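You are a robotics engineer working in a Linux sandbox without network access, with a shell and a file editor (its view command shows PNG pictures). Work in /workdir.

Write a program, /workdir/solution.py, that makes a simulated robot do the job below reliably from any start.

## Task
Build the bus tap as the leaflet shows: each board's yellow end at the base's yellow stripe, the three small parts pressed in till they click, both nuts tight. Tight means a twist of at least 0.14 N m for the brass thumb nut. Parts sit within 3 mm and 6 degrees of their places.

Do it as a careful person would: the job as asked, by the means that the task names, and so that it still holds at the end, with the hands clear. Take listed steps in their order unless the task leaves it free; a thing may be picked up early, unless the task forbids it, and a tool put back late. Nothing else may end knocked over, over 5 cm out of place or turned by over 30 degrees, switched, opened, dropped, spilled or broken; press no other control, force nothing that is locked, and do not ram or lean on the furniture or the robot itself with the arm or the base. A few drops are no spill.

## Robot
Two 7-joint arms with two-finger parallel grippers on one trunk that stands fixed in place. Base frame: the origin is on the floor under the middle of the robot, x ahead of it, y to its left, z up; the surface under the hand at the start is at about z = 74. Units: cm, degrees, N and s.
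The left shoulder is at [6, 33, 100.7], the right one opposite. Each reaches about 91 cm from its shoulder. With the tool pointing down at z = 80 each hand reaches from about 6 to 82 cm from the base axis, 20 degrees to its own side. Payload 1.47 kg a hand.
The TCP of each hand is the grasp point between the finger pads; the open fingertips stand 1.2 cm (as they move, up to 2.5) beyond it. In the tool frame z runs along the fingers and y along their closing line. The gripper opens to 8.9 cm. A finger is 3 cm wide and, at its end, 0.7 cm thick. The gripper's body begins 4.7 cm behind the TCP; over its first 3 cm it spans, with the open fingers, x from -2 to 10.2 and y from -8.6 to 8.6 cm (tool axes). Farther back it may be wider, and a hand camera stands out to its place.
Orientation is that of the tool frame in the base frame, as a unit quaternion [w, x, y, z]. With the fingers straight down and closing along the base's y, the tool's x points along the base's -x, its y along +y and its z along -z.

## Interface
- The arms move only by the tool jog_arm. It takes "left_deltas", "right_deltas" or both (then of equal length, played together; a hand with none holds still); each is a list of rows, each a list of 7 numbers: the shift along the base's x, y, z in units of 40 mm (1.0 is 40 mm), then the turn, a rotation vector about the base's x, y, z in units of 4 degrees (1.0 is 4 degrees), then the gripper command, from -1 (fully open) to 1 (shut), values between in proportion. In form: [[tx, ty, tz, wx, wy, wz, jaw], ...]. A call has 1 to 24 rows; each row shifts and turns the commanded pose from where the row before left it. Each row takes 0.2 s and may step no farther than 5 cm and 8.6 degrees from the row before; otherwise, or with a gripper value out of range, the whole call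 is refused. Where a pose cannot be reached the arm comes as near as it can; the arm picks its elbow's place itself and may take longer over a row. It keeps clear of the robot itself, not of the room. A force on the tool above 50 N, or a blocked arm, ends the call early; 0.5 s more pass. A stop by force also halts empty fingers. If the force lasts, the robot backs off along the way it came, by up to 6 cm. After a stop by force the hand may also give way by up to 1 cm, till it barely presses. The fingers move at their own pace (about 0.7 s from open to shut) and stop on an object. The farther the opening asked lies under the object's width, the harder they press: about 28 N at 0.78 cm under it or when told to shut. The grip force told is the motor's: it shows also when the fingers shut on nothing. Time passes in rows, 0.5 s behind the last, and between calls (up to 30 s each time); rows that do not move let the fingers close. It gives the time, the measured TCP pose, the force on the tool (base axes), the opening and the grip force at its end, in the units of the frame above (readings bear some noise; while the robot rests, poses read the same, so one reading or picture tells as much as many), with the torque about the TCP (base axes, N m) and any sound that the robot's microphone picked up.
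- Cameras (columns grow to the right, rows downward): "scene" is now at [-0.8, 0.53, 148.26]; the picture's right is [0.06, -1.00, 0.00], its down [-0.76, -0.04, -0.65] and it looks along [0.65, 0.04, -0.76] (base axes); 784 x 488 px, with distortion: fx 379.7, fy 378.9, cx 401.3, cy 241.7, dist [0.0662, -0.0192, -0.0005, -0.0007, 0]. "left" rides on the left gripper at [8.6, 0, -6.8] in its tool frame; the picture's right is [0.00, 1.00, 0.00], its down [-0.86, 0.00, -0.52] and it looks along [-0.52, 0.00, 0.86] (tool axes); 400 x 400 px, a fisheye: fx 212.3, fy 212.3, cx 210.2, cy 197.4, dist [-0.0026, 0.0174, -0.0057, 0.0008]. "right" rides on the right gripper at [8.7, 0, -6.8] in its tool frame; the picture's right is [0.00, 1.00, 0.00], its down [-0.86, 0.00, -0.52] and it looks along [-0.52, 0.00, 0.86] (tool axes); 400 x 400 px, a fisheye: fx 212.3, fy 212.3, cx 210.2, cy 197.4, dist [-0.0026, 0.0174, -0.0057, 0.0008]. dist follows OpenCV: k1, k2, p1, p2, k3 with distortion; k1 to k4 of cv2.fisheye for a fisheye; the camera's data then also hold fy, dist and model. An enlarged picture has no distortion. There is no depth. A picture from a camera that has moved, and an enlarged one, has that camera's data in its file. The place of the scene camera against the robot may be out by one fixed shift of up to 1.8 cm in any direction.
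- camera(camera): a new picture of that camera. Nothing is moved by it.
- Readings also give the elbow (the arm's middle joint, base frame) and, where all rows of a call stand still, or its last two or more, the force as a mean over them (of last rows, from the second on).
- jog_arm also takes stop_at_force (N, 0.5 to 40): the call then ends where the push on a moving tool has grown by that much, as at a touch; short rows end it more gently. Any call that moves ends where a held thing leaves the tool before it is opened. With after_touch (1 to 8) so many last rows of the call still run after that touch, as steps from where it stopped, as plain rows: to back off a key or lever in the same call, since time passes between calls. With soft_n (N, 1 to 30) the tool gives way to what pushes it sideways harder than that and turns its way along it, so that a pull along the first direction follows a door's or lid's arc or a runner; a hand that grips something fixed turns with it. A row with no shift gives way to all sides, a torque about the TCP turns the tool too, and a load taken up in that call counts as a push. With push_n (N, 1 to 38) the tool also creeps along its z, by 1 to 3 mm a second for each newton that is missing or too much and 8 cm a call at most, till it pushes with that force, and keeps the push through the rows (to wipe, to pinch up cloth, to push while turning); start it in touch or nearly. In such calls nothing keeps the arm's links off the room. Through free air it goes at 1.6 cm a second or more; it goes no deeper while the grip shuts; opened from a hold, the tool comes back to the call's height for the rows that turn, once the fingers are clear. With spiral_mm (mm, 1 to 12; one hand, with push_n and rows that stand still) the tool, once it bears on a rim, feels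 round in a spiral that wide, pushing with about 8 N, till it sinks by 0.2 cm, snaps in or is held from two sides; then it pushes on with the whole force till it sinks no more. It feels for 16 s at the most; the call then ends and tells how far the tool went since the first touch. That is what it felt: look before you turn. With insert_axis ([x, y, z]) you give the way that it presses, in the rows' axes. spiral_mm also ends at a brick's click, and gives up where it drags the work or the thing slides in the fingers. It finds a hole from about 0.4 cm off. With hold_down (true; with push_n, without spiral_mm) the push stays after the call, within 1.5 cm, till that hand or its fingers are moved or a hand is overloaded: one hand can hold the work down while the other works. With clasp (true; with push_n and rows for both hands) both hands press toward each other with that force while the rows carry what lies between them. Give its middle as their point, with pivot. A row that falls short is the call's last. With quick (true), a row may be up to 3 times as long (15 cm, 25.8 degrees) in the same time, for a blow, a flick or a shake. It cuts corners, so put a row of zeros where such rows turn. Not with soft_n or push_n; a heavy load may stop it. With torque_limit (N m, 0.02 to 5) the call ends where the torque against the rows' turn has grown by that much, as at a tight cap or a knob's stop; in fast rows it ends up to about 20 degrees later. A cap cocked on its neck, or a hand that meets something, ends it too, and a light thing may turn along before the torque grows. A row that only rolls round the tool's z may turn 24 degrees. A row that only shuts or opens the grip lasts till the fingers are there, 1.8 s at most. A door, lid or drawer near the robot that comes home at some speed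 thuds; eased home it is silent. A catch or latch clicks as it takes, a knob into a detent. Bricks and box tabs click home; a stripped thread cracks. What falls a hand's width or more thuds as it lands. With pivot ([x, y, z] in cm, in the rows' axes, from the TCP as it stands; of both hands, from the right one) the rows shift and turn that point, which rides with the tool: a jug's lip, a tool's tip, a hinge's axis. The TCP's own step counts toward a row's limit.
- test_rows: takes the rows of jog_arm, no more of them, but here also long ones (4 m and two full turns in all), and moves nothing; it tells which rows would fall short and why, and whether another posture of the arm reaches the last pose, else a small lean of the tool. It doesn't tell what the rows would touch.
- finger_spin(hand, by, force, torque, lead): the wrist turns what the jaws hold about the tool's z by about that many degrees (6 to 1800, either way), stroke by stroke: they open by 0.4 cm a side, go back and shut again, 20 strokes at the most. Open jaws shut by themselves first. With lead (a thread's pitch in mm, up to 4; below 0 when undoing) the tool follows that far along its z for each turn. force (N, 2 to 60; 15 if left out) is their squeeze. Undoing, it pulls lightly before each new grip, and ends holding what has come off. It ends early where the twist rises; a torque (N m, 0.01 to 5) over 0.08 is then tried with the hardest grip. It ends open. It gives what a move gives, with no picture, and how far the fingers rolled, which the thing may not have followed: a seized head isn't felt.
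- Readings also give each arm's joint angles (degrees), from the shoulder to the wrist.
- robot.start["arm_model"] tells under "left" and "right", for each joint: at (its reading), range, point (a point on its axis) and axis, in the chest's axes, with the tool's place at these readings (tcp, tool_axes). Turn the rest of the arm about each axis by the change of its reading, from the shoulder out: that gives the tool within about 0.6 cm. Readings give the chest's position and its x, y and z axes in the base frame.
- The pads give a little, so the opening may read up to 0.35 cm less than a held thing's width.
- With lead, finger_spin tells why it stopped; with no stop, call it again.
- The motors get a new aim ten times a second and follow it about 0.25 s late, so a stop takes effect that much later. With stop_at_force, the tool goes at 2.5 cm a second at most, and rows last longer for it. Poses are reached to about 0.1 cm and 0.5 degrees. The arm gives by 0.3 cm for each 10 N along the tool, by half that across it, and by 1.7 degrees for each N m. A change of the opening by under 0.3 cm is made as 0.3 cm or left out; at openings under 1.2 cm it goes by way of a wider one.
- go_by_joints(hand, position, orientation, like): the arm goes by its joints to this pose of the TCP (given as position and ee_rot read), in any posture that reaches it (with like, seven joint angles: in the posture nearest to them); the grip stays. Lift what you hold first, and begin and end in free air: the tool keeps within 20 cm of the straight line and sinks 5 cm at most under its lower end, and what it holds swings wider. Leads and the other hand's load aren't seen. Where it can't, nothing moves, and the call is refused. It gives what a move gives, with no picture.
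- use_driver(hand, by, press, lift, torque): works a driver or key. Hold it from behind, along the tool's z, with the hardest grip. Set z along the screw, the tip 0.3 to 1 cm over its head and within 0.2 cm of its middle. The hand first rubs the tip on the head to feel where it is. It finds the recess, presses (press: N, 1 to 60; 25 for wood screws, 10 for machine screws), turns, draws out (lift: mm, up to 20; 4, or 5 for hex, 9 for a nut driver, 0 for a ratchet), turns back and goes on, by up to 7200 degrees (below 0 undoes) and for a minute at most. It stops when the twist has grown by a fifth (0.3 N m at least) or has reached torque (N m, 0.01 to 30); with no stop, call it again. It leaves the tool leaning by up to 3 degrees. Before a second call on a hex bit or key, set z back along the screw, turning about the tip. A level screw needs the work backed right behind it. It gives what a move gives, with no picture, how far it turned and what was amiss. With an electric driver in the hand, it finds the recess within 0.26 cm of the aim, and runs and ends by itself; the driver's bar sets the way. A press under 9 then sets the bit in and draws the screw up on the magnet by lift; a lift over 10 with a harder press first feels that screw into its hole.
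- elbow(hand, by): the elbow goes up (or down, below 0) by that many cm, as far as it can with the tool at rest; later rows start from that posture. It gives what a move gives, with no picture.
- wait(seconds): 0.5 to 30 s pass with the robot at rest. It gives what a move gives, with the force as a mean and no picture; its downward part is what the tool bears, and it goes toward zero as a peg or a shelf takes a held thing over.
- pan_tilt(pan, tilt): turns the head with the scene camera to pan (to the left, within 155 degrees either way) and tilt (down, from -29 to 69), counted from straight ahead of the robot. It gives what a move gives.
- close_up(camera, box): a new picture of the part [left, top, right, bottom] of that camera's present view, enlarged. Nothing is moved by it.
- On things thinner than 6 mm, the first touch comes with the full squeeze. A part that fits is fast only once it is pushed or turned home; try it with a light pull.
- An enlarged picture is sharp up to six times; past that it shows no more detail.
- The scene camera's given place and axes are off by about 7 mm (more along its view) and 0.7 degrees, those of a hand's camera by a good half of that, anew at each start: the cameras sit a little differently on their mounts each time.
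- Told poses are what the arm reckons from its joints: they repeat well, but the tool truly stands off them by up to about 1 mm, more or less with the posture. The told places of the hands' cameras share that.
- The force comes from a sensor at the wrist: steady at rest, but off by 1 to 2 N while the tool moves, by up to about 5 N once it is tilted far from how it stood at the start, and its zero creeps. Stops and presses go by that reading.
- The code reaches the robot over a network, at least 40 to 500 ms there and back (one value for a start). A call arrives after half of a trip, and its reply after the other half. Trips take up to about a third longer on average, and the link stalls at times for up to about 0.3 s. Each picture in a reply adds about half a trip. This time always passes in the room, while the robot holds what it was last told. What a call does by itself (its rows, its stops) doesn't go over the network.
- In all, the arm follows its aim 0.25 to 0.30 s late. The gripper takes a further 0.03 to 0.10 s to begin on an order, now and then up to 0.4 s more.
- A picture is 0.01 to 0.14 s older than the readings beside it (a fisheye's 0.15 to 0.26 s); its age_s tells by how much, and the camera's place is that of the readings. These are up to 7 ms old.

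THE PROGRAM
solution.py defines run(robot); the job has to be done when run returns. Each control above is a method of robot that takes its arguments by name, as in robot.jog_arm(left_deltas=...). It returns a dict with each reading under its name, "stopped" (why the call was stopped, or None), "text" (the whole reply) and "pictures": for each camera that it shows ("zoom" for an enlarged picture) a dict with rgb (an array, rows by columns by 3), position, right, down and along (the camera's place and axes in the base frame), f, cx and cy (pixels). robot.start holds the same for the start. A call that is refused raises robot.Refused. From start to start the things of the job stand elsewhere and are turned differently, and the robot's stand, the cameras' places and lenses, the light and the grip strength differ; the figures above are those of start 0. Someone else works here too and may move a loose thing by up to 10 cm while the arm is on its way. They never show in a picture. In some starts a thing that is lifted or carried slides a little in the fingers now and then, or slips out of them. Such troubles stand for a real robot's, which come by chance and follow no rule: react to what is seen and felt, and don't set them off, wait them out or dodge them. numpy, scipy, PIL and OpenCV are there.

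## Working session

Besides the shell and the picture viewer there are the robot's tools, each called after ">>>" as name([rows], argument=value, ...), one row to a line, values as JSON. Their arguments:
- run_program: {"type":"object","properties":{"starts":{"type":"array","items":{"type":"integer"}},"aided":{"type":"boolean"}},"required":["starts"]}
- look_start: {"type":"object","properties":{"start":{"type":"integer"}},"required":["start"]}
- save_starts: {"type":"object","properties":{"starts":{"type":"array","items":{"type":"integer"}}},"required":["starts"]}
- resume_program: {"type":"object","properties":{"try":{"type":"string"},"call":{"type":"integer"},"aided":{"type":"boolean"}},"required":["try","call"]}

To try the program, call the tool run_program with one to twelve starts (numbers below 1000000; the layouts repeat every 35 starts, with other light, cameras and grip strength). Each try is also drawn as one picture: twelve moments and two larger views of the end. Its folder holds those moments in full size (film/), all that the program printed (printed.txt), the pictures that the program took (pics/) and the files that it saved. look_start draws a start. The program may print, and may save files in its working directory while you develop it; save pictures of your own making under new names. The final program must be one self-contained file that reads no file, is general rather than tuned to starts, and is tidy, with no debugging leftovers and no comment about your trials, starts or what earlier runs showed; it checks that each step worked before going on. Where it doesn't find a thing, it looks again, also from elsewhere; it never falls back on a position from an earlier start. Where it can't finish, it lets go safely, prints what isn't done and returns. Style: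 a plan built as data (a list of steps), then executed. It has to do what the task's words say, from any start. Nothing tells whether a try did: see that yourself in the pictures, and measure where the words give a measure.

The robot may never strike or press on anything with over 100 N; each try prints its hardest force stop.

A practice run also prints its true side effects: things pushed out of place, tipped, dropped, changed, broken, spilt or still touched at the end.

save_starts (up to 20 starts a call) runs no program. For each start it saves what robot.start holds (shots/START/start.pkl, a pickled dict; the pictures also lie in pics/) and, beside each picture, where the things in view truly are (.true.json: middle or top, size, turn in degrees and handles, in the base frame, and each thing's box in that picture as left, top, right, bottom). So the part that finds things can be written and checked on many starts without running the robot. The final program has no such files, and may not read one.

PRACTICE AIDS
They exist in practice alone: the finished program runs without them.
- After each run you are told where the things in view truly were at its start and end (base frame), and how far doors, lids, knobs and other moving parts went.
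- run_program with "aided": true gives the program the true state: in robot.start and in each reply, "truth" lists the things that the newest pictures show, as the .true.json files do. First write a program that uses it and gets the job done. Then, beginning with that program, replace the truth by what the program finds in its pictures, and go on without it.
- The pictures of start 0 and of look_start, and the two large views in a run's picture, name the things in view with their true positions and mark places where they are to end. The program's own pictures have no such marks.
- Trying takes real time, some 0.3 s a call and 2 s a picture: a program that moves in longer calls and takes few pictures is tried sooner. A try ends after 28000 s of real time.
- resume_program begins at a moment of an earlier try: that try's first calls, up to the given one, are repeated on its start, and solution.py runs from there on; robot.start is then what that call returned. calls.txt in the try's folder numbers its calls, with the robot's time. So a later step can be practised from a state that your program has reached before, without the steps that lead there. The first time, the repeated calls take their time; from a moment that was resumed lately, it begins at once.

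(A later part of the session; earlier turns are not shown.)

>>> run_program(starts=[0,2,4,17], aided=true)

```text
start 0: the program ran to its end; ended at 2232 s after 1062 calls; force stops 0; side effects: none; picture: runs/030_start0/film.png
truly, at the start (base frame, cm): bus tap base middle [53.5, 8.9, 78.1], turned 165.0 degrees; black interface board middle [65.6, 34.3, 76.1], turned 6.0 degrees; green driver board middle [64.7, 43.0, 76.1], turned 6.0 degrees; brown perfboard middle [72.7, 22.6, 75.7], turned 79.0 degrees; white spacer bar middle [67.7, -10.0, 75.4], turned -73.0 degrees; white spacer bar middle [71.6, -23.7, 75.4], turned -70.0 degrees; white spacer bar middle [50.9, -24.1, 75.2], turned -59.0 degrees; white spacer bar middle [80.4, -24.6, 75.4], turned -102.0 degrees; blue transceiver module middle [79.4, -12.3, 75.6], turned 32.0 degrees; red isolator module middle [63.3, -4.4, 75.2], turned -152.0 degrees; purple resistor plug middle [71.1, 4.7, 74.8], turned -115.0 degrees; brass thumb nut middle [65.0, 0.9, 74.9], turned -98.0 degrees; brass thumb nut middle [69.8, 10.2, 74.9], turned -164.0 degrees; board rest middle [65.9, 34.3, 74.9], turned -84.0 degrees; new gear middle [62.2, 57.1, 74.8], turned -90.0 degrees; leaflet middle [91.8, 15.3, 87.5], turned -97.0 degrees
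truly, at the end (base frame, cm): bus tap base middle [51.2, 9.8, 78.1], turned 159.0 degrees; black interface board middle [51.4, 9.8, 76.2], turned 158.0 degrees; green driver board middle [51.5, 9.7, 78.7], turned 159.0 degrees; brown perfboard middle [51.4, 9.7, 81.5], turned 159.0 degrees; white spacer bar middle [47.2, 11.4, 77.0], turned 158.0 degrees; white spacer bar middle [47.1, 11.4, 79.5], turned 158.0 degrees; white spacer bar middle [55.1, 8.3, 79.7], turned -21.0 degrees; white spacer bar middle [55.2, 8.3, 77.1], turned 158.0 degrees; blue transceiver module middle [52.7, 9.3, 77.0], turned 158.0 degrees; red isolator module middle [49.6, 10.5, 76.9], turned 158.0 degrees; purple resistor plug middle [49.9, 10.3, 79.5], turned -21.0 degrees; brass thumb nut middle [55.8, 10.1, 81.7], turned -24.0 degrees; brass thumb nut middle [46.4, 9.6, 81.6], turned 67.0 degrees; teal battery cell middle [61.3, -33.3, 78.1], turned -90.0 degrees; new gear middle [62.2, 57.1, 74.8], turned -90.0 degrees; teal battery cell middle [65.3, -33.3, 78.1], turned -90.0 degrees
Trouble: the blue module slipped out of the fingers.
Trouble: the blue module slipped out of the fingers.
Trouble: the purple plug slipped out of the fingers.
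Trouble: the purple plug slipped out of the fingers.
Trouble: the spacer slipped out of the fingers.
Trouble: the nut is no longer where it was.
solution.py:1948: UserWarning: Gimbal lock detected. Setting third angle to zero since it is not possible to uniquely determine all angles.
  if after: after(r, m, *a, **k)
The bus tap is built.
calls 1062 clock 2231.4 real 4690

start 2: the program ran to its end; ended at 1441 s after 744 calls; force stops 0; side effects: none; picture: runs/030_start2/film.png
truly, at the start (base frame, cm): bus tap base middle [58.5, 9.0, 78.2], turned -100.0 degrees; black interface board middle [60.1, 33.3, 76.1], turned 1.0 degrees; green driver board middle [60.0, 42.1, 76.1], turned 1.0 degrees; brown perfboard middle [65.4, 24.0, 76.3], turned 35.0 degrees; white spacer bar middle [52.2, 24.0, 75.4], turned -80.0 degrees; white spacer bar middle [43.4, 10.0, 75.2], turned -5.0 degrees; white spacer bar middle [39.9, -9.6, 75.2], turned 48.0 degrees; white spacer bar middle [71.7, -23.3, 75.4], turned 103.0 degrees; blue transceiver module middle [63.0, -6.6, 75.2], turned 139.0 degrees; red isolator module middle [57.5, -13.2, 75.2], turned -77.0 degrees; purple resistor plug middle [80.8, -11.1, 74.8], turned 10.0 degrees; brass thumb nut middle [70.7, 23.2, 74.9], turned -33.0 degrees; brass thumb nut middle [67.6, 14.1, 74.9], turned -150.0 degrees; board rest middle [60.4, 33.3, 74.9], turned -89.0 degrees; teal battery cell middle [58.3, -28.5, 78.1], turned -90.0 degrees; teal battery cell middle [56.3, -33.3, 78.1], turned -90.0 degrees
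truly, at the end (base frame, cm): bus tap base middle [57.8, 9.0, 78.2], turned -102.0 degrees; black interface board middle [57.9, 9.3, 76.3], turned -102.0 degrees; green driver board middle [57.9, 9.3, 78.8], turned -102.0 degrees; brown perfboard middle [57.8, 9.3, 81.6], turned -102.0 degrees; white spacer bar middle [58.7, 13.2, 79.7], turned -102.0 degrees; white spacer bar middle [56.9, 4.8, 79.7], turned -102.0 degrees; white spacer bar middle [58.8, 13.2, 77.2], turned -102.0 degrees; white spacer bar middle [56.9, 4.8, 77.2], turned 78.0 degrees; blue transceiver module middle [58.2, 10.6, 77.1], turned -102.0 degrees; red isolator module middle [57.4, 7.3, 77.1], turned -102.0 degrees; purple resistor plug middle [57.6, 7.7, 79.6], turned 75.0 degrees; brass thumb nut middle [58.9, 4.3, 81.8], turned 101.0 degrees; brass thumb nut middle [56.8, 13.6, 81.8], turned 40.0 degrees; teal battery cell middle [56.3, -33.3, 78.1], turned -90.0 degrees; new gear middle [57.2, 57.1, 74.8], turned -90.0 degrees; teal battery cell middle [60.3, -33.3, 78.1], turned -90.0 degrees
Trouble: the purple plug is no longer where it was.
Trouble: the purple plug slipped out of the fingers.
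Trouble: the nut is not seated.
Trouble: the nut is not tight.
The bus tap is built.
calls 744 clock 1440.8 real 3613

start 4: the program ran to its end; ended at 1566 s after 695 calls; force stops 0; side effects: none; picture: runs/030_start4/film.png
truly, at the start (base frame, cm): bus tap base middle [59.3, 10.8, 78.2], turned -94.0 degrees; black interface board middle [59.1, 33.2, 76.1], turned 11.0 degrees; green driver board middle [57.5, 41.9, 76.1], turned 11.0 degrees; brown perfboard middle [68.9, 19.7, 75.8], turned -89.0 degrees; white spacer bar middle [47.1, 5.5, 75.2], turned -102.0 degrees; white spacer bar middle [47.2, 10.9, 75.2], turned 163.0 degrees; white spacer bar middle [55.5, -2.7, 75.4], turned 70.0 degrees; white spacer bar middle [46.3, -2.8, 75.2], turned -23.0 degrees; blue transceiver module middle [63.0, -5.5, 75.2], turned -121.0 degrees; red isolator module middle [72.5, -15.2, 75.4], turned -175.0 degrees; purple resistor plug middle [62.5, -22.9, 74.8], turned -84.0 degrees; brass thumb nut middle [70.8, 10.4, 74.9], turned -119.0 degrees; board rest middle [59.4, 33.3, 74.9], turned -79.0 degrees; teal battery cell middle [58.3, -28.5, 78.1], turned -90.0 degrees; teal battery cell middle [56.3, -33.3, 78.1], turned -90.0 degrees; new gear middle [57.2, 57.1, 74.8], turned -90.0 degrees
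truly, at the end (base frame, cm): bus tap base middle [59.1, 10.9, 78.2], turned -95.0 degrees; black interface board middle [59.1, 11.1, 76.3], turned -95.0 degrees; green driver board middle [59.1, 11.2, 78.8], turned -95.0 degrees; brown perfboard middle [59.2, 11.2, 81.6], turned -95.0 degrees; white spacer bar middle [58.7, 6.6, 77.2], turned 85.0 degrees; white spacer bar middle [59.5, 15.1, 79.7], turned 85.0 degrees; white spacer bar middle [59.5, 15.2, 77.2], turned 85.0 degrees; white spacer bar middle [58.7, 6.6, 79.7], turned 85.0 degrees; blue transceiver module middle [59.2, 12.5, 77.1], turned -95.0 degrees; red isolator module middle [58.9, 9.1, 77.1], turned -95.0 degrees; purple resistor plug middle [59.0, 9.5, 79.6], turned -95.0 degrees; brass thumb nut middle [60.7, 6.4, 81.8], turned -83.0 degrees; brass thumb nut middle [57.5, 15.3, 81.8], turned -112.0 degrees; teal battery cell middle [56.3, -33.3, 78.1], turned -90.0 degrees; new gear middle [57.2, 57.1, 74.8], turned -90.0 degrees; teal battery cell middle [60.3, -33.3, 78.1], turned -90.0 degrees
Trouble: the red module slipped out of the fingers.
Trouble: the fingers did not get hold of the red module.
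The bus tap is built.
calls 695 clock 1565.9 real 3847

start 17: the program ran to its end; ended at 1607 s after 777 calls; force stops 0; side effects: none; picture: runs/030_start17/film.png
truly, at the start (base frame, cm): bus tap base middle [53.6, -7.9, 78.1], turned 170.0 degrees; black interface board middle [59.8, 23.9, 76.1], turned -3.0 degrees; green driver board middle [60.3, 32.7, 76.1], turned -3.0 degrees; brown perfboard middle [70.9, 10.1, 74.9], turned -91.0 degrees; white spacer bar middle [56.6, -33.8, 75.4], turned 88.0 degrees; white spacer bar middle [64.2, -23.6, 75.4], turned -166.0 degrees; white spacer bar middle [72.4, -32.5, 74.8], turned -89.0 degrees; white spacer bar middle [79.0, -27.1, 75.4], turned 174.0 degrees; blue transceiver module middle [64.8, -29.6, 75.2], turned -153.0 degrees; red isolator module middle [57.5, -27.5, 75.2], turned -72.0 degrees; purple resistor plug middle [57.3, -20.1, 74.8], turned -62.0 degrees; brass thumb nut middle [74.0, -2.4, 74.9], turned -85.0 degrees; brass thumb nut middle [55.6, 3.9, 74.9], turned 151.0 degrees; teal battery cell middle [58.3, -38.5, 78.1], turned -90.0 degrees; teal battery cell middle [56.3, -43.3, 78.1], turned -90.0 degrees; teal battery cell middle [62.3, -38.5, 78.1], turned -90.0 degrees
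truly, at the end (base frame, cm): bus tap base middle [52.0, -7.9, 78.1], turned 167.0 degrees; black interface board middle [52.3, -8.0, 76.2], turned 167.0 degrees; green driver board middle [52.3, -7.9, 78.7], turned 167.0 degrees; brown perfboard middle [52.2, -8.0, 81.5], turned 167.0 degrees; white spacer bar middle [47.8, -7.0, 77.0], turned 167.0 degrees; white spacer bar middle [56.1, -8.9, 79.7], turned 167.0 degrees; white spacer bar middle [56.2, -8.9, 77.1], turned 167.0 degrees; white spacer bar middle [47.8, -7.0, 79.5], turned 167.0 degrees; blue transceiver module middle [53.6, -8.3, 77.0], turned 167.0 degrees; red isolator module middle [50.3, -7.6, 76.9], turned 167.0 degrees; purple resistor plug middle [50.6, -7.6, 79.5], turned 167.0 degrees; brass thumb nut middle [56.6, -6.9, 81.7], turned -132.0 degrees; brass thumb nut middle [47.3, -8.9, 81.6], turned 75.0 degrees; teal battery cell middle [56.3, -43.3, 78.1], turned -90.0 degrees; teal battery cell middle [58.3, -38.5, 78.1], turned -90.0 degrees; red knurled nut middle [63.2, 62.1, 85.9], turned -90.0 degrees
Trouble: the nut is not tight.
The bus tap is built.
calls 777 clock 1606.9 real 3992
```

```bash
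cd /workdir; for s in 0 2 4; do echo "#### $s"; grep -B4 '!! carry.*slipped' runs/030_start$s/log.txt | grep -v "!! [^c]" | cut -c1-250; done
```

```text
#### 0
[142 t280 r510]    merit pick 142 0.74 [0.62 0.66] [ 42.14 -15.11  75.38]/[-154.5   89.2 -110.9]   TRUE d[-0.23  0.21  0.02] yaw-45.0 tilt90
[146 t287 r520]   picked 2.0 offset [-0.    0.    0.07] [ 47.  22. -36. 124.  41.  65.  28.]
[148 t290 r528]      jog_arm right {} [42.11, -13.49, 88.14] F [-0.3, -0.1, 0.2] T [0.01, -0.03, -0.01] w 0.0 stopped in row 14 (right hand): the held thing left the tool; the commanded pose is now th thud 
[148 t290 r528] !! carry_out the blue module slipped out of the fingers
--
[204 t391 r689]   picked 2.0 offset [-0.02  0.   -0.01] [ 38.   7. -11. 140.   3.  34. -65.]
[206 t394 r696]      jog_arm right {} [50.67, 0.32, 87.77] F [-0.2, 0.0, -0.1] T [-0.02, -0.03, 0.0] w 0.0 stopped in row 13 (right hand): the held thing left the tool; the commanded pose is now th thud 
[206 t394 r696] !! carry_out the blue module slipped out of the fingers
--
[502 t954 r1694]    merit pick 502 0.75 [0.65 0.98] [71.15  4.66 74.86]/[-115.2    0.1   89.5]   TRUE d[-0.06  0.05 -0.06] yaw-115.0 tilt90
[509 t966 r1708]   picked 2.0 offset [-0.05  0.   -0.07] [22. 63.  4. 48. -4. 69. -0.]
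[511 t969 r1714]      jog_arm left {} [49.61, 23.1, 87.09] F [0.4, 0.7, 0.4] T [-0.13, 0.07, -0.02] w 0.0 stopped in row 14 (left hand): the held thing left the tool; the commanded pose is now the thud 
[511 t969 r1714] !! carry_out the purple plug slipped out of the fingers
--
[557 t1049 r1834]   plan left stage cost 1.29 w2.0 o3.2 gc0.57 [41.98 25.07 76.64] yaw-90 tilt59 -> [43.37 25.6  76.87] yaw135 tilt30 0.9s
[563 t1065 r1854]    merit pick 563 0.71 [0.65 0.83] [42.05 27.05 74.67]/[-0.5  0.  89.3]   TRUE d[-0.05 -0.06 -0.07] yaw0.0 tilt90
[570 t1076 r1866]   picked 2.0 offset [0.02 0.   0.06] [106.  69. -69. 126.  16.  63. 109.]
[574 t1086 r1885]      jog_arm left {'stop_at_force': 4.0} [43.41, 25.63, 84.36] F [-0.2, 0.3, 0.2] T [-0.1, -0.04, -0.01] w 0.0 stopped in row 7 (left hand): the held thing left the tool; the commanded pose is now the   
[574 t1086 r1885] !! carry_out the purple plug slipped out of the fingers
--
[745 t1396 r2445]   picked 5.13 offset [-0.01  0.   -0.01] [ 99.  13. -78. 146.  24.  34.  45.]
[747 t1398 r2450]      jog_arm right {} [44.71, -7.32, 87.79] F [0.5, -0.1, -0.2] T [-0.02, 0.07, -0.01] w 0.0 stopped in row 6 (right hand): the held thing left the tool; the commanded pose is now the thud 
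[747 t1398 r2450] !! carry_out the spacer slipped out of the fingers
#### 2
[410 t658 r1277]   picked 1.27 offset [0.01 0.   0.01] [ 84.   4. -65. 147.   6.  32.  61.]
[412 t660 r1281]      jog_arm right {} [45.96, -14.18, 88.02] F [0.2, -0.4, 0.1] T [0.07, 0.03, -0.02] w 0.0 stopped in row 7 (right hand): the held thing left the tool; the commanded pose is now the thud 
[412 t660 r1281] !! carry_out the purple plug slipped out of the fingers
#### 4
[121 t232 r476]   plan right stage cost 2.20 w2.0 o3.2 gc0.38 [ 72.56 -15.03  77.53] yaw-174 tilt2 -> [ 41.69 -20.69  77.16] yaw135 tilt15 1.0s
[126 t244 r493]    merit pick 126 0.83 [0.61 1.  ] [ 72.6  -15.05  75.48]/[-174.6  -13.2    0.9]   TRUE d[-0.1  -0.15 -0.07] yaw-175.0 tilt14
[133 t255 r509]      jog_arm right {} [72.62, -15.01, 80.04] F [-0.4, -0.3, -0.5] T [0.04, -0.05, 0.01] w 0.0 stopped in row 4 (right hand): the held thing left the tool; the commanded pose is now the  
[133 t255 r509] !! carry_out the red module slipped out of the fingers
```

```bash
cd /workdir; for s in 2 17; do echo "#### $s"; sed -n '/===== stack nut/,$p' runs/030_start$s/log.txt | grep -v "recognise\|TEST\|merit pick\|picked" | cut -c1-230; done
```

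```text
#### 2
[580 t897 r1898] ===== stack nut [4.3  2.   6.58] 1
[592 t916 r1928]   plan left FINAL cost 0.64 w2.1 o3.3 gc0.00 [70.58 23.13 76.98] yaw89 tilt0 -> [59.3   4.24 83.79] yaw-102 tilt0 0.5s
[606 t942 r1969]   track 606 far [-0.03 -0.04] -0.06 [0.86 0.97]   TRUE d[ 0.1  -0.09  0.05] yaw-102.0 tilt0
[608 t944 r1975]   load 608 moved [ 0.01 -0.18  0.04] [-0.1  0.   0. ] [0.62 0.5 ]   TRUE d[ 0.26  0.05 -0.05] yaw135.0 tilt0
[608 t944 r1975]   track 608  [0.   0.01] 0.02 [0.78 1.  ]   TRUE d[ 0.08 -0.09  0.05] yaw-102.0 tilt0
[611 t948 r1982]   lined up: off [-0.07 -0.04  0.04] [ 0.   0.  -0.1] [ 75.  59. -72.  87.  57.  76.  75.]
[612 t951 r2001]      jog_arm left {'push_n': 7} [59.33, 4.16, 84.37] F [-4.2, -1.0, 8.2] T [0.02, 0.05, 0.01] w 2.04   
[612 t951 r2001]       off press [ 0.12 -0.11  0.5 ] [ 0.1 -0.1  0.3]
[613 t991 r2167]      finger_spin left {'by': 720, 'force': 15, 'torque': 0.07} [59.24, 4.17, 84.27] F [-0.6, -0.3, -0.2] T [0.04, -0.09, 0.0] w 3.17   ['fingers rolled: 720.0']
[617 t994 r2174]   track 617 far [ 0.06 -0.01] -0.6 [0.94 0.89]   TRUE d[ 0.1  -0.03  0.05] yaw-102.0 tilt0
[618 t994 r2176]    merit seating 618 0.56 [0.68 0.28] [4.3  2.04 7.01]/[ 0.1  1.3 -1.6]   TRUE d[ 0.06 -0.   -0.12] yaw135.0 tilt0
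[618 t994 r2176]   seating 0.43
[618 t994 r2176] ===== stack nut [-4.3  -2.    6.58] 1
[631 t1014 r2207]   plan left FINAL cost 0.64 w2.1 o3.3 gc0.00 [67.41 14.05 76.96] yaw62 tilt0 -> [57.21 13.48 83.77] yaw-73 tilt0 0.4s
[648 t1044 r2250]   track 648 far [-0.06 -0.12] -0.04 [0.76 0.97]   TRUE d[ 0.21 -0.12  0.05] yaw-102.0 tilt0
[650 t1046 r2255]   load 650 moved [-0.   -0.12 -0.01] [-0. -0.  0.] [0.29 0.52]   TRUE d[ 0.12  0.13 -0.14] yaw75.0 tilt1
[650 t1046 r2255]   track 650  [0.04 0.01] -0.06 [0.52 1.  ]   TRUE d[ 0.2  -0.07  0.05] yaw-102.0 tilt0
[653 t1050 r2261]   lined up: off [-0.   -0.02  0.  ] [-0.1  0.2 -0.1] [ 80.  59. -80. 103.  60.  75.  91.]
[654 t1053 r2275]      jog_arm left {'push_n': 7} [57.15, 13.49, 84.28] F [-0.9, -2.0, 5.4] T [0.03, -0.04, -0.02] w 2.04   
[654 t1053 r2275]       off press [ 0.09 -0.07  0.54] [-0.2  0.1  0.1]
[655 t1056 r2292]      jog_arm left {'push_n': 7} [57.15, 13.49, 84.27] F [-1.9, -0.7, 7.0] T [0.03, -0.02, -0.01] w 2.04   
[655 t1056 r2292]       off press [ 0.09 -0.07  0.53] [-0.3 -0.  -0. ]
[656 t1095 r2473]      finger_spin left {'by': 720, 'force': 15, 'torque': 0.07} [57.14, 13.57, 84.07] F [-0.4, 0.0, 0.2] T [-0.01, -0.05, 0.0] w 3.17   ['fingers rolled: 720.0']
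[660 t1099 r2479]   track 660 far [-0.12  0.01] 0.07 [0.97 1.  ]   TRUE d[ 0.07 -0.08  0.05] yaw-102.0 tilt0
[661 t1099 r2481]    merit seating 661 0.47 [0.66 0.03] [-4.29 -1.98  6.96]/[ 0.6  0.6 -1.2]   TRUE d[ 0.04 -0.01 -0.05] yaw74.0 tilt0
[661 t1099 r2481]   seating inf
[661 t1099 r2481] !! carry_out the nut is not seated
[661 t1099 r2481] ===== stack nut [-4.3  -2.    6.58] 2
[667 t1107 r2494]   track 667 far [-0.05 -0.08] -0.14 [0.91 1.  ]   TRUE d[ 0.14 -0.15  0.05] yaw-102.0 tilt0
[668 t1107 r2496]    merit seating 668 0.66 [0.69 0.58] [-4.19 -1.92  7.01]/[-0.1  1.5 -0.6]   TRUE d[ 0.06  0.03 -0.11] yaw74.0 tilt0
[668 t1107 r2496]   seating 0.43
[674 t1118 r2511]   track 674 far [ 0.07 -0.02] 0.04 [0.82 0.87]   TRUE d[ 0.17 -0.08  0.04] yaw-102.0 tilt0
[678 t1125 r2538]      jog_arm left {'push_n': 7} [57.03, 13.65, 84.21] F [-1.5, 1.4, 7.2] T [0.03, -0.05, 0.01] w 2.04   
[679 t1165 r2727]      finger_spin left {'by': 720, 'force': 15, 'torque': 0.07} [56.91, 13.63, 84.11] F [-0.7, 0.1, 0.2] T [-0.02, -0.1, 0.01] w 3.17   ['fingers rolled: 720.0']
[683 t1169 r2734]   track 683 far [-0.05 -0.08] 1.42 [0.97 1.  ]   TRUE d[ 0.14 -0.04  0.04] yaw-101.0 tilt0
[684 t1169 r2735]    merit seating 684 0.51 [0.72 0.03] [-4.29 -1.99  6.81]/[ 0.5  0.8 -1.1]   TRUE d[ 0.02 -0.05 -0.11] yaw72.0 tilt0
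[684 t1169 r2735]   seating 0.23
[684 t1169 r2735] ===== tighten nut [4.3  2.   6.58] 1
[694 t1184 r2755]   track 694 far [-0.01  0.02] -0.0 [0.93 0.95]   TRUE d[ 0.12 -0.04  0.04] yaw-101.0 tilt0
[697 t1249 r3030]      finger_spin left {'by': 1080, 'force': 15, 'torque': 0.07} [59.05, 4.37, 83.92] F [-0.8, -0.1, 0.4] T [0.0, -0.12, 0.01] w 3.17   ['fingers rolled: 1080.0']
[698 t1284 r3178]      finger_spin left {'by': 1080, 'force': 15, 'torque': 0.07} [58.93, 4.34, 83.86] F [-0.7, -0.4, 0.0] T [0.04, -0.09, -0.01] w 3.17 the twist at the wrist rose to the torque asked for  ['fingers rolled: 359.0'
[700 t1293 r3218]      finger_spin left {'by': 45, 'force': 60, 'torque': 0.2} [58.95, 4.37, 83.79] F [-0.7, 0.1, 0.0] T [-0.03, -0.09, 0.0] w 3.12   ['fingers rolled: 45.0']
[701 t1295 r3221] !! carry_out the nut is not tight
[701 t1295 r3221] ===== tighten nut [4.3  2.   6.58] 2
[711 t1311 r3245]   track 711 far [ 0.08 -0.13] -1.76 [0.94 0.95]   TRUE d[ 0.06 -0.09  0.04] yaw-103.0 tilt0
[714 t1325 r3287]      finger_spin left {'by': 1080, 'force': 15, 'torque': 0.07} [58.92, 4.35, 84.18] F [-0.7, 0.0, -0.2] T [-0.01, -0.09, 0.0] w 3.17 the twist at the wrist rose to the torque asked for  ['fingers rolled: 0.0']
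[716 t1340 r3338]      finger_spin left {'by': 45, 'force': 60, 'torque': 0.2} [58.91, 4.29, 83.77] F [-1.0, 0.0, 0.0] T [-0.02, -0.14, 0.0] w 3.12 the twist at the wrist rose to the torque asked for  ['fingers rolled: 9.0']
[720 t1344 r3344]   track 720 far [0.01 0.1 ] -0.19 [0. 0.]   TRUE d[-0.03 -0.06  0.04] yaw-103.0 tilt0
[721 t1344 r3346]    merit seating 721 0.68 [0.75 0.52] [4.31 1.94 6.77]/[-0.3  0.1  0.6]   TRUE d[ 0.08 -0.03 -0.19] yaw100.0 tilt0
[721 t1344 r3346]   seating 0.19
[721 t1344 r3346] ===== tighten nut [-4.3  -2.    6.58] 1
[731 t1364 r3373]   track 731 far [ 0.09 -0.16] -0.15 [0.88 0.93]   TRUE d[ 0.14 -0.01  0.04] yaw-103.0 tilt0
[734 t1415 r3547]      finger_spin left {'by': 1080, 'force': 15, 'torque': 0.07} [56.82, 13.59, 84.06] F [-0.3, -0.1, 0.6] T [-0.01, -0.03, 0.0] w 3.12 the twist at the wrist rose to the torque asked for  ['fingers rolled: 696.0'
[736 t1431 r3598]      finger_spin left {'by': 45, 'force': 60, 'torque': 0.2} [56.82, 13.54, 83.81] F [-0.7, 0.0, 0.8] T [-0.03, -0.1, 0.0] w 3.12 the twist at the wrist rose to the torque asked for  ['fingers rolled: 24.0']
[740 t1434 r3604]   track 740 far [-0.11 -0.05] 0.84 [0.91 1.  ]   TRUE d[ 0.07 -0.03  0.04] yaw-102.0 tilt0
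[741 t1434 r3606]    merit seating 741 0.75 [0.77 0.71] [-4.28 -2.    6.64]/[ 0.3  0.1 -1. ]   TRUE d[ 0.06 -0.05 -0.04] yaw40.0 tilt0
[741 t1434 r3606]   seating 0.06
[744 t1441 r3613] end
#### 17
[616 t1020 r2127] ===== stack nut [4.3  2.   6.58] 1
[627 t1038 r2156]   plan right FINAL cost 1.01 w2.1 o3.3 gc0.00 [55.76  3.82 77.03] yaw-147 tilt0 -> [47.35 -9.07 83.6 ] yaw168 tilt1 0.6s
[642 t1063 r2196]   track 642 far [ 0.18 -0.12] -0.04 [0.94 0.72]   TRUE d[ 0.09 -0.06  0.05] yaw168.0 tilt1
[644 t1066 r2203]   load 644 moved [ 0.02 -0.04  0.02] [ 0. -0.  0.] [0.6  0.48]   TRUE d[-0.07 -0.03 -0.14] yaw107.0 tilt2
[644 t1066 r2203]   track 644  [-0.01 -0.  ] -0.01 [0.99 1.  ]   TRUE d[ 0.08 -0.06  0.05] yaw168.0 tilt1
[647 t1070 r2210]   lined up: off [-0.06  0.04  0.  ] [ 0.3 -0.  -0.1] [ 48.  10. -18. 125.   4.  44.  40.]
[648 t1073 r2225]      jog_arm right {'push_n': 7} [47.3, -8.97, 84.2] F [-0.3, -0.1, 6.5] T [-0.15, 0.05, 0.01] w 2.04   
[648 t1073 r2225]       off press [-0.09 -0.01  0.6 ] [0.2 0.1 0.1]
[649 t1075 r2239]      jog_arm right {'push_n': 7} [47.3, -8.98, 84.2] F [-0.3, -0.1, 6.2] T [-0.15, 0.04, 0.01] w 2.04   
[649 t1075 r2239]       off press [-0.09  0.    0.6 ] [-0.1  0.3  0.1]
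[650 t1124 r2438]      finger_spin right {'by': 720, 'force': 15, 'torque': 0.07} [47.18, -9.06, 84.04] F [0.1, 0.5, -0.8] T [-0.09, -0.02, 0.02] w 3.16   ['fingers rolled: 720.0']
[654 t1128 r2446]   track 654 far [0.06 0.05] 0.15 [0.97 0.99]   TRUE d[ 0.05 -0.12  0.05] yaw168.0 tilt1
[655 t1128 r2448]    merit seating 655 0.65 [0.71 0.52] [4.29 2.02 6.9 ]/[ 0.2 -1.   0.3]   TRUE d[ 0.02 -0.01 -0.02] yaw106.0 tilt1
[655 t1128 r2448]   seating 0.32
[655 t1128 r2448] ===== stack nut [-4.3  -2.    6.58] 1
[665 t1145 r2481]   plan right stage cost 1.67 w2.1 o3.3 gc0.60 [74.02 -1.97 76.97] yaw83 tilt15 -> [ 41.75 -23.75  76.87] yaw135 tilt15 2.8s
[685 t1185 r2557]      jog_arm right {'stop_at_force': 3} [41.69, -23.8, 76.85] F [0.3, 0.0, -0.3] T [-0.02, 0.02, 0.05] w 2.01 stopped in row 13 (right hand): the force on the tool changed by as much as was asked; the  
[693 t1195 r2575]   plan right FINAL cost 0.67 w2.1 o3.3 gc0.00 [ 41.99 -24.1   76.69] yaw147 tilt0 -> [56.37 -6.76 83.75] yaw79 tilt1 0.5s
[706 t1216 r2610]   track 706 far [-0.06  0.07] 0.03 [0.98 1.  ]   TRUE d[ 0.01 -0.04  0.05] yaw168.0 tilt1
[708 t1219 r2618]   load 708 moved [0.05 0.03 0.04] [ 0.1 -0.1  0. ] [0.71 0.52]   TRUE d[ 0.01 -0.    0.08] yaw-102.0 tilt1
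[708 t1219 r2618]   track 708  [0.02 0.  ] 0.02 [0.96 1.  ]   TRUE d[ 0.03 -0.05  0.05] yaw168.0 tilt1
[711 t1223 r2626]   lined up: off [-0.02 -0.01  0.04] [0.1 0.2 0.6] [ 50.  27. -25. 103.  13.  52. 120.]
[712 t1225 r2650]      jog_arm right {'push_n': 7} [56.41, -6.82, 84.23] F [-0.8, 0.6, 5.5] T [-0.15, 0.0, 0.04] w 2.04   
[712 t1225 r2650]       off press [0.   0.01 0.41] [-0.1  0.2 -0.6]
[713 t1272 r2853]      finger_spin right {'by': 720, 'force': 15, 'torque': 0.07} [56.42, -6.95, 84.16] F [0.4, 0.3, -0.8] T [-0.06, 0.01, 0.03] w 3.16   ['fingers rolled: 720.0']
[717 t1276 r2861]   track 717 far [-0.03  0.01] -0.84 [0.99 1.  ]   TRUE d[ 0.1  -0.03  0.05] yaw167.0 tilt1
[718 t1276 r2863]    merit seating 718 0.65 [0.75 0.4 ] [-4.29 -1.99  6.9 ]/[-0.3  0.4 -0.6]   TRUE d[0.05 0.02 0.03] yaw-101.0 tilt1
[718 t1276 r2863]   seating 0.32
[718 t1276 r2863] ===== tighten nut [4.3  2.   6.58] 1
[728 t1295 r2890]   track 728 far [ 0.03 -0.05] -0.08 [0.99 0.71]   TRUE d[ 0.12 -0.09  0.05] yaw167.0 tilt1
[731 t1358 r3229]      finger_spin right {'by': 1080, 'force': 15, 'torque': 0.07} [47.17, -8.98, 83.84] F [0.2, 0.5, -0.9] T [-0.09, -0.01, 0.02] w 3.16   ['fingers rolled: 1010.0']
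[732 t1401 r3429]      finger_spin right {'by': 1080, 'force': 15, 'torque': 0.07} [47.13, -9.03, 83.76] F [0.6, 0.3, -0.6] T [-0.05, 0.05, 0.02] w 3.13 the twist at the wrist rose to the torque asked for  ['fingers rolled: 413.0'
[734 t1416 r3480]      finger_spin right {'by': 45, 'force': 60, 'torque': 0.2} [47.2, -9.04, 83.56] F [0.5, 0.3, -0.6] T [-0.04, 0.04, 0.03] w 3.13 the twist at the wrist rose to the torque asked for  ['fingers rolled: 1.0']
[738 t1420 r3487]   track 738 far [0.09 0.1 ] -0.34 [0.97 1.  ]   TRUE d[ 0.13 -0.11  0.05] yaw167.0 tilt1
[739 t1420 r3488]    merit seating 739 0.79 [0.84 0.67] [4.26 2.03 6.61]/[ 0.2 -0.5  0.6]   TRUE d[ 0.09 -0.07 -0.03] yaw75.0 tilt1
[739 t1420 r3488]   seating 0.03
[739 t1420 r3488] ===== tighten nut [-4.3  -2.    6.58] 1
[748 t1434 r3512]   track 748 far [-0.13  0.02] 0.18 [0.93 1.  ]   TRUE d[ 0.01 -0.06  0.05] yaw167.0 tilt1
[751 t1498 r3712]      finger_spin right {'by': 1080, 'force': 15, 'torque': 0.07} [56.56, -6.93, 84.01] F [0.5, 0.1, -0.8] T [-0.02, 0.05, 0.03] w 3.16   ['fingers rolled: 1050.0']
[752 t1539 r3841]      finger_spin right {'by': 1080, 'force': 15, 'torque': 0.07} [56.53, -6.91, 83.98] F [0.9, 0.0, -0.6] T [0.0, 0.1, 0.03] w 3.16 the twist at the wrist rose to the torque asked for  ['fingers rolled: 363.0']
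[754 t1549 r3878]      finger_spin right {'by': 45, 'force': 60, 'torque': 0.2} [56.5, -6.89, 83.78] F [0.9, 0.1, -0.5] T [-0.03, 0.1, 0.03] w 3.13   ['fingers rolled: 45.0']
[755 t1551 r3880] !! carry_out the nut is not tight
[755 t1551 r3880] ===== tighten nut [-4.3  -2.    6.58] 2
[764 t1566 r3898]   track 764 far [-0.07 -0.14] -0.1 [0.94 1.  ]   TRUE d[0.01 0.02 0.05] yaw167.0 tilt1
[767 t1581 r3931]      finger_spin right {'by': 1080, 'force': 15, 'torque': 0.07} [56.52, -6.93, 84.08] F [1.1, -0.3, -0.4] T [0.03, 0.13, 0.04] w 3.13 the twist at the wrist rose to the torque asked for  ['fingers rolled: 1.0']
[769 t1596 r3974]      finger_spin right {'by': 45, 'force': 60, 'torque': 0.2} [56.55, -6.93, 83.74] F [0.8, -0.4, -0.8] T [0.05, 0.08, 0.04] w 3.13 the twist at the wrist rose to the torque asked for  ['fingers rolled: 1.0']
[773 t1600 r3981]   track 773 far [ 0.02 -0.04] -0.04 [0.91 1.  ]   TRUE d[ 0.02 -0.02  0.05] yaw167.0 tilt1
[774 t1600 r3983]    merit seating 774 0.70 [0.73 0.65] [-4.29 -1.98  6.66]/[-0.2 -1.  -0.4]   TRUE d[ 0.06 -0.03 -0.14] yaw-132.0 tilt1
[774 t1600 r3983]   seating 0.08
[777 t1607 r3992] end
```

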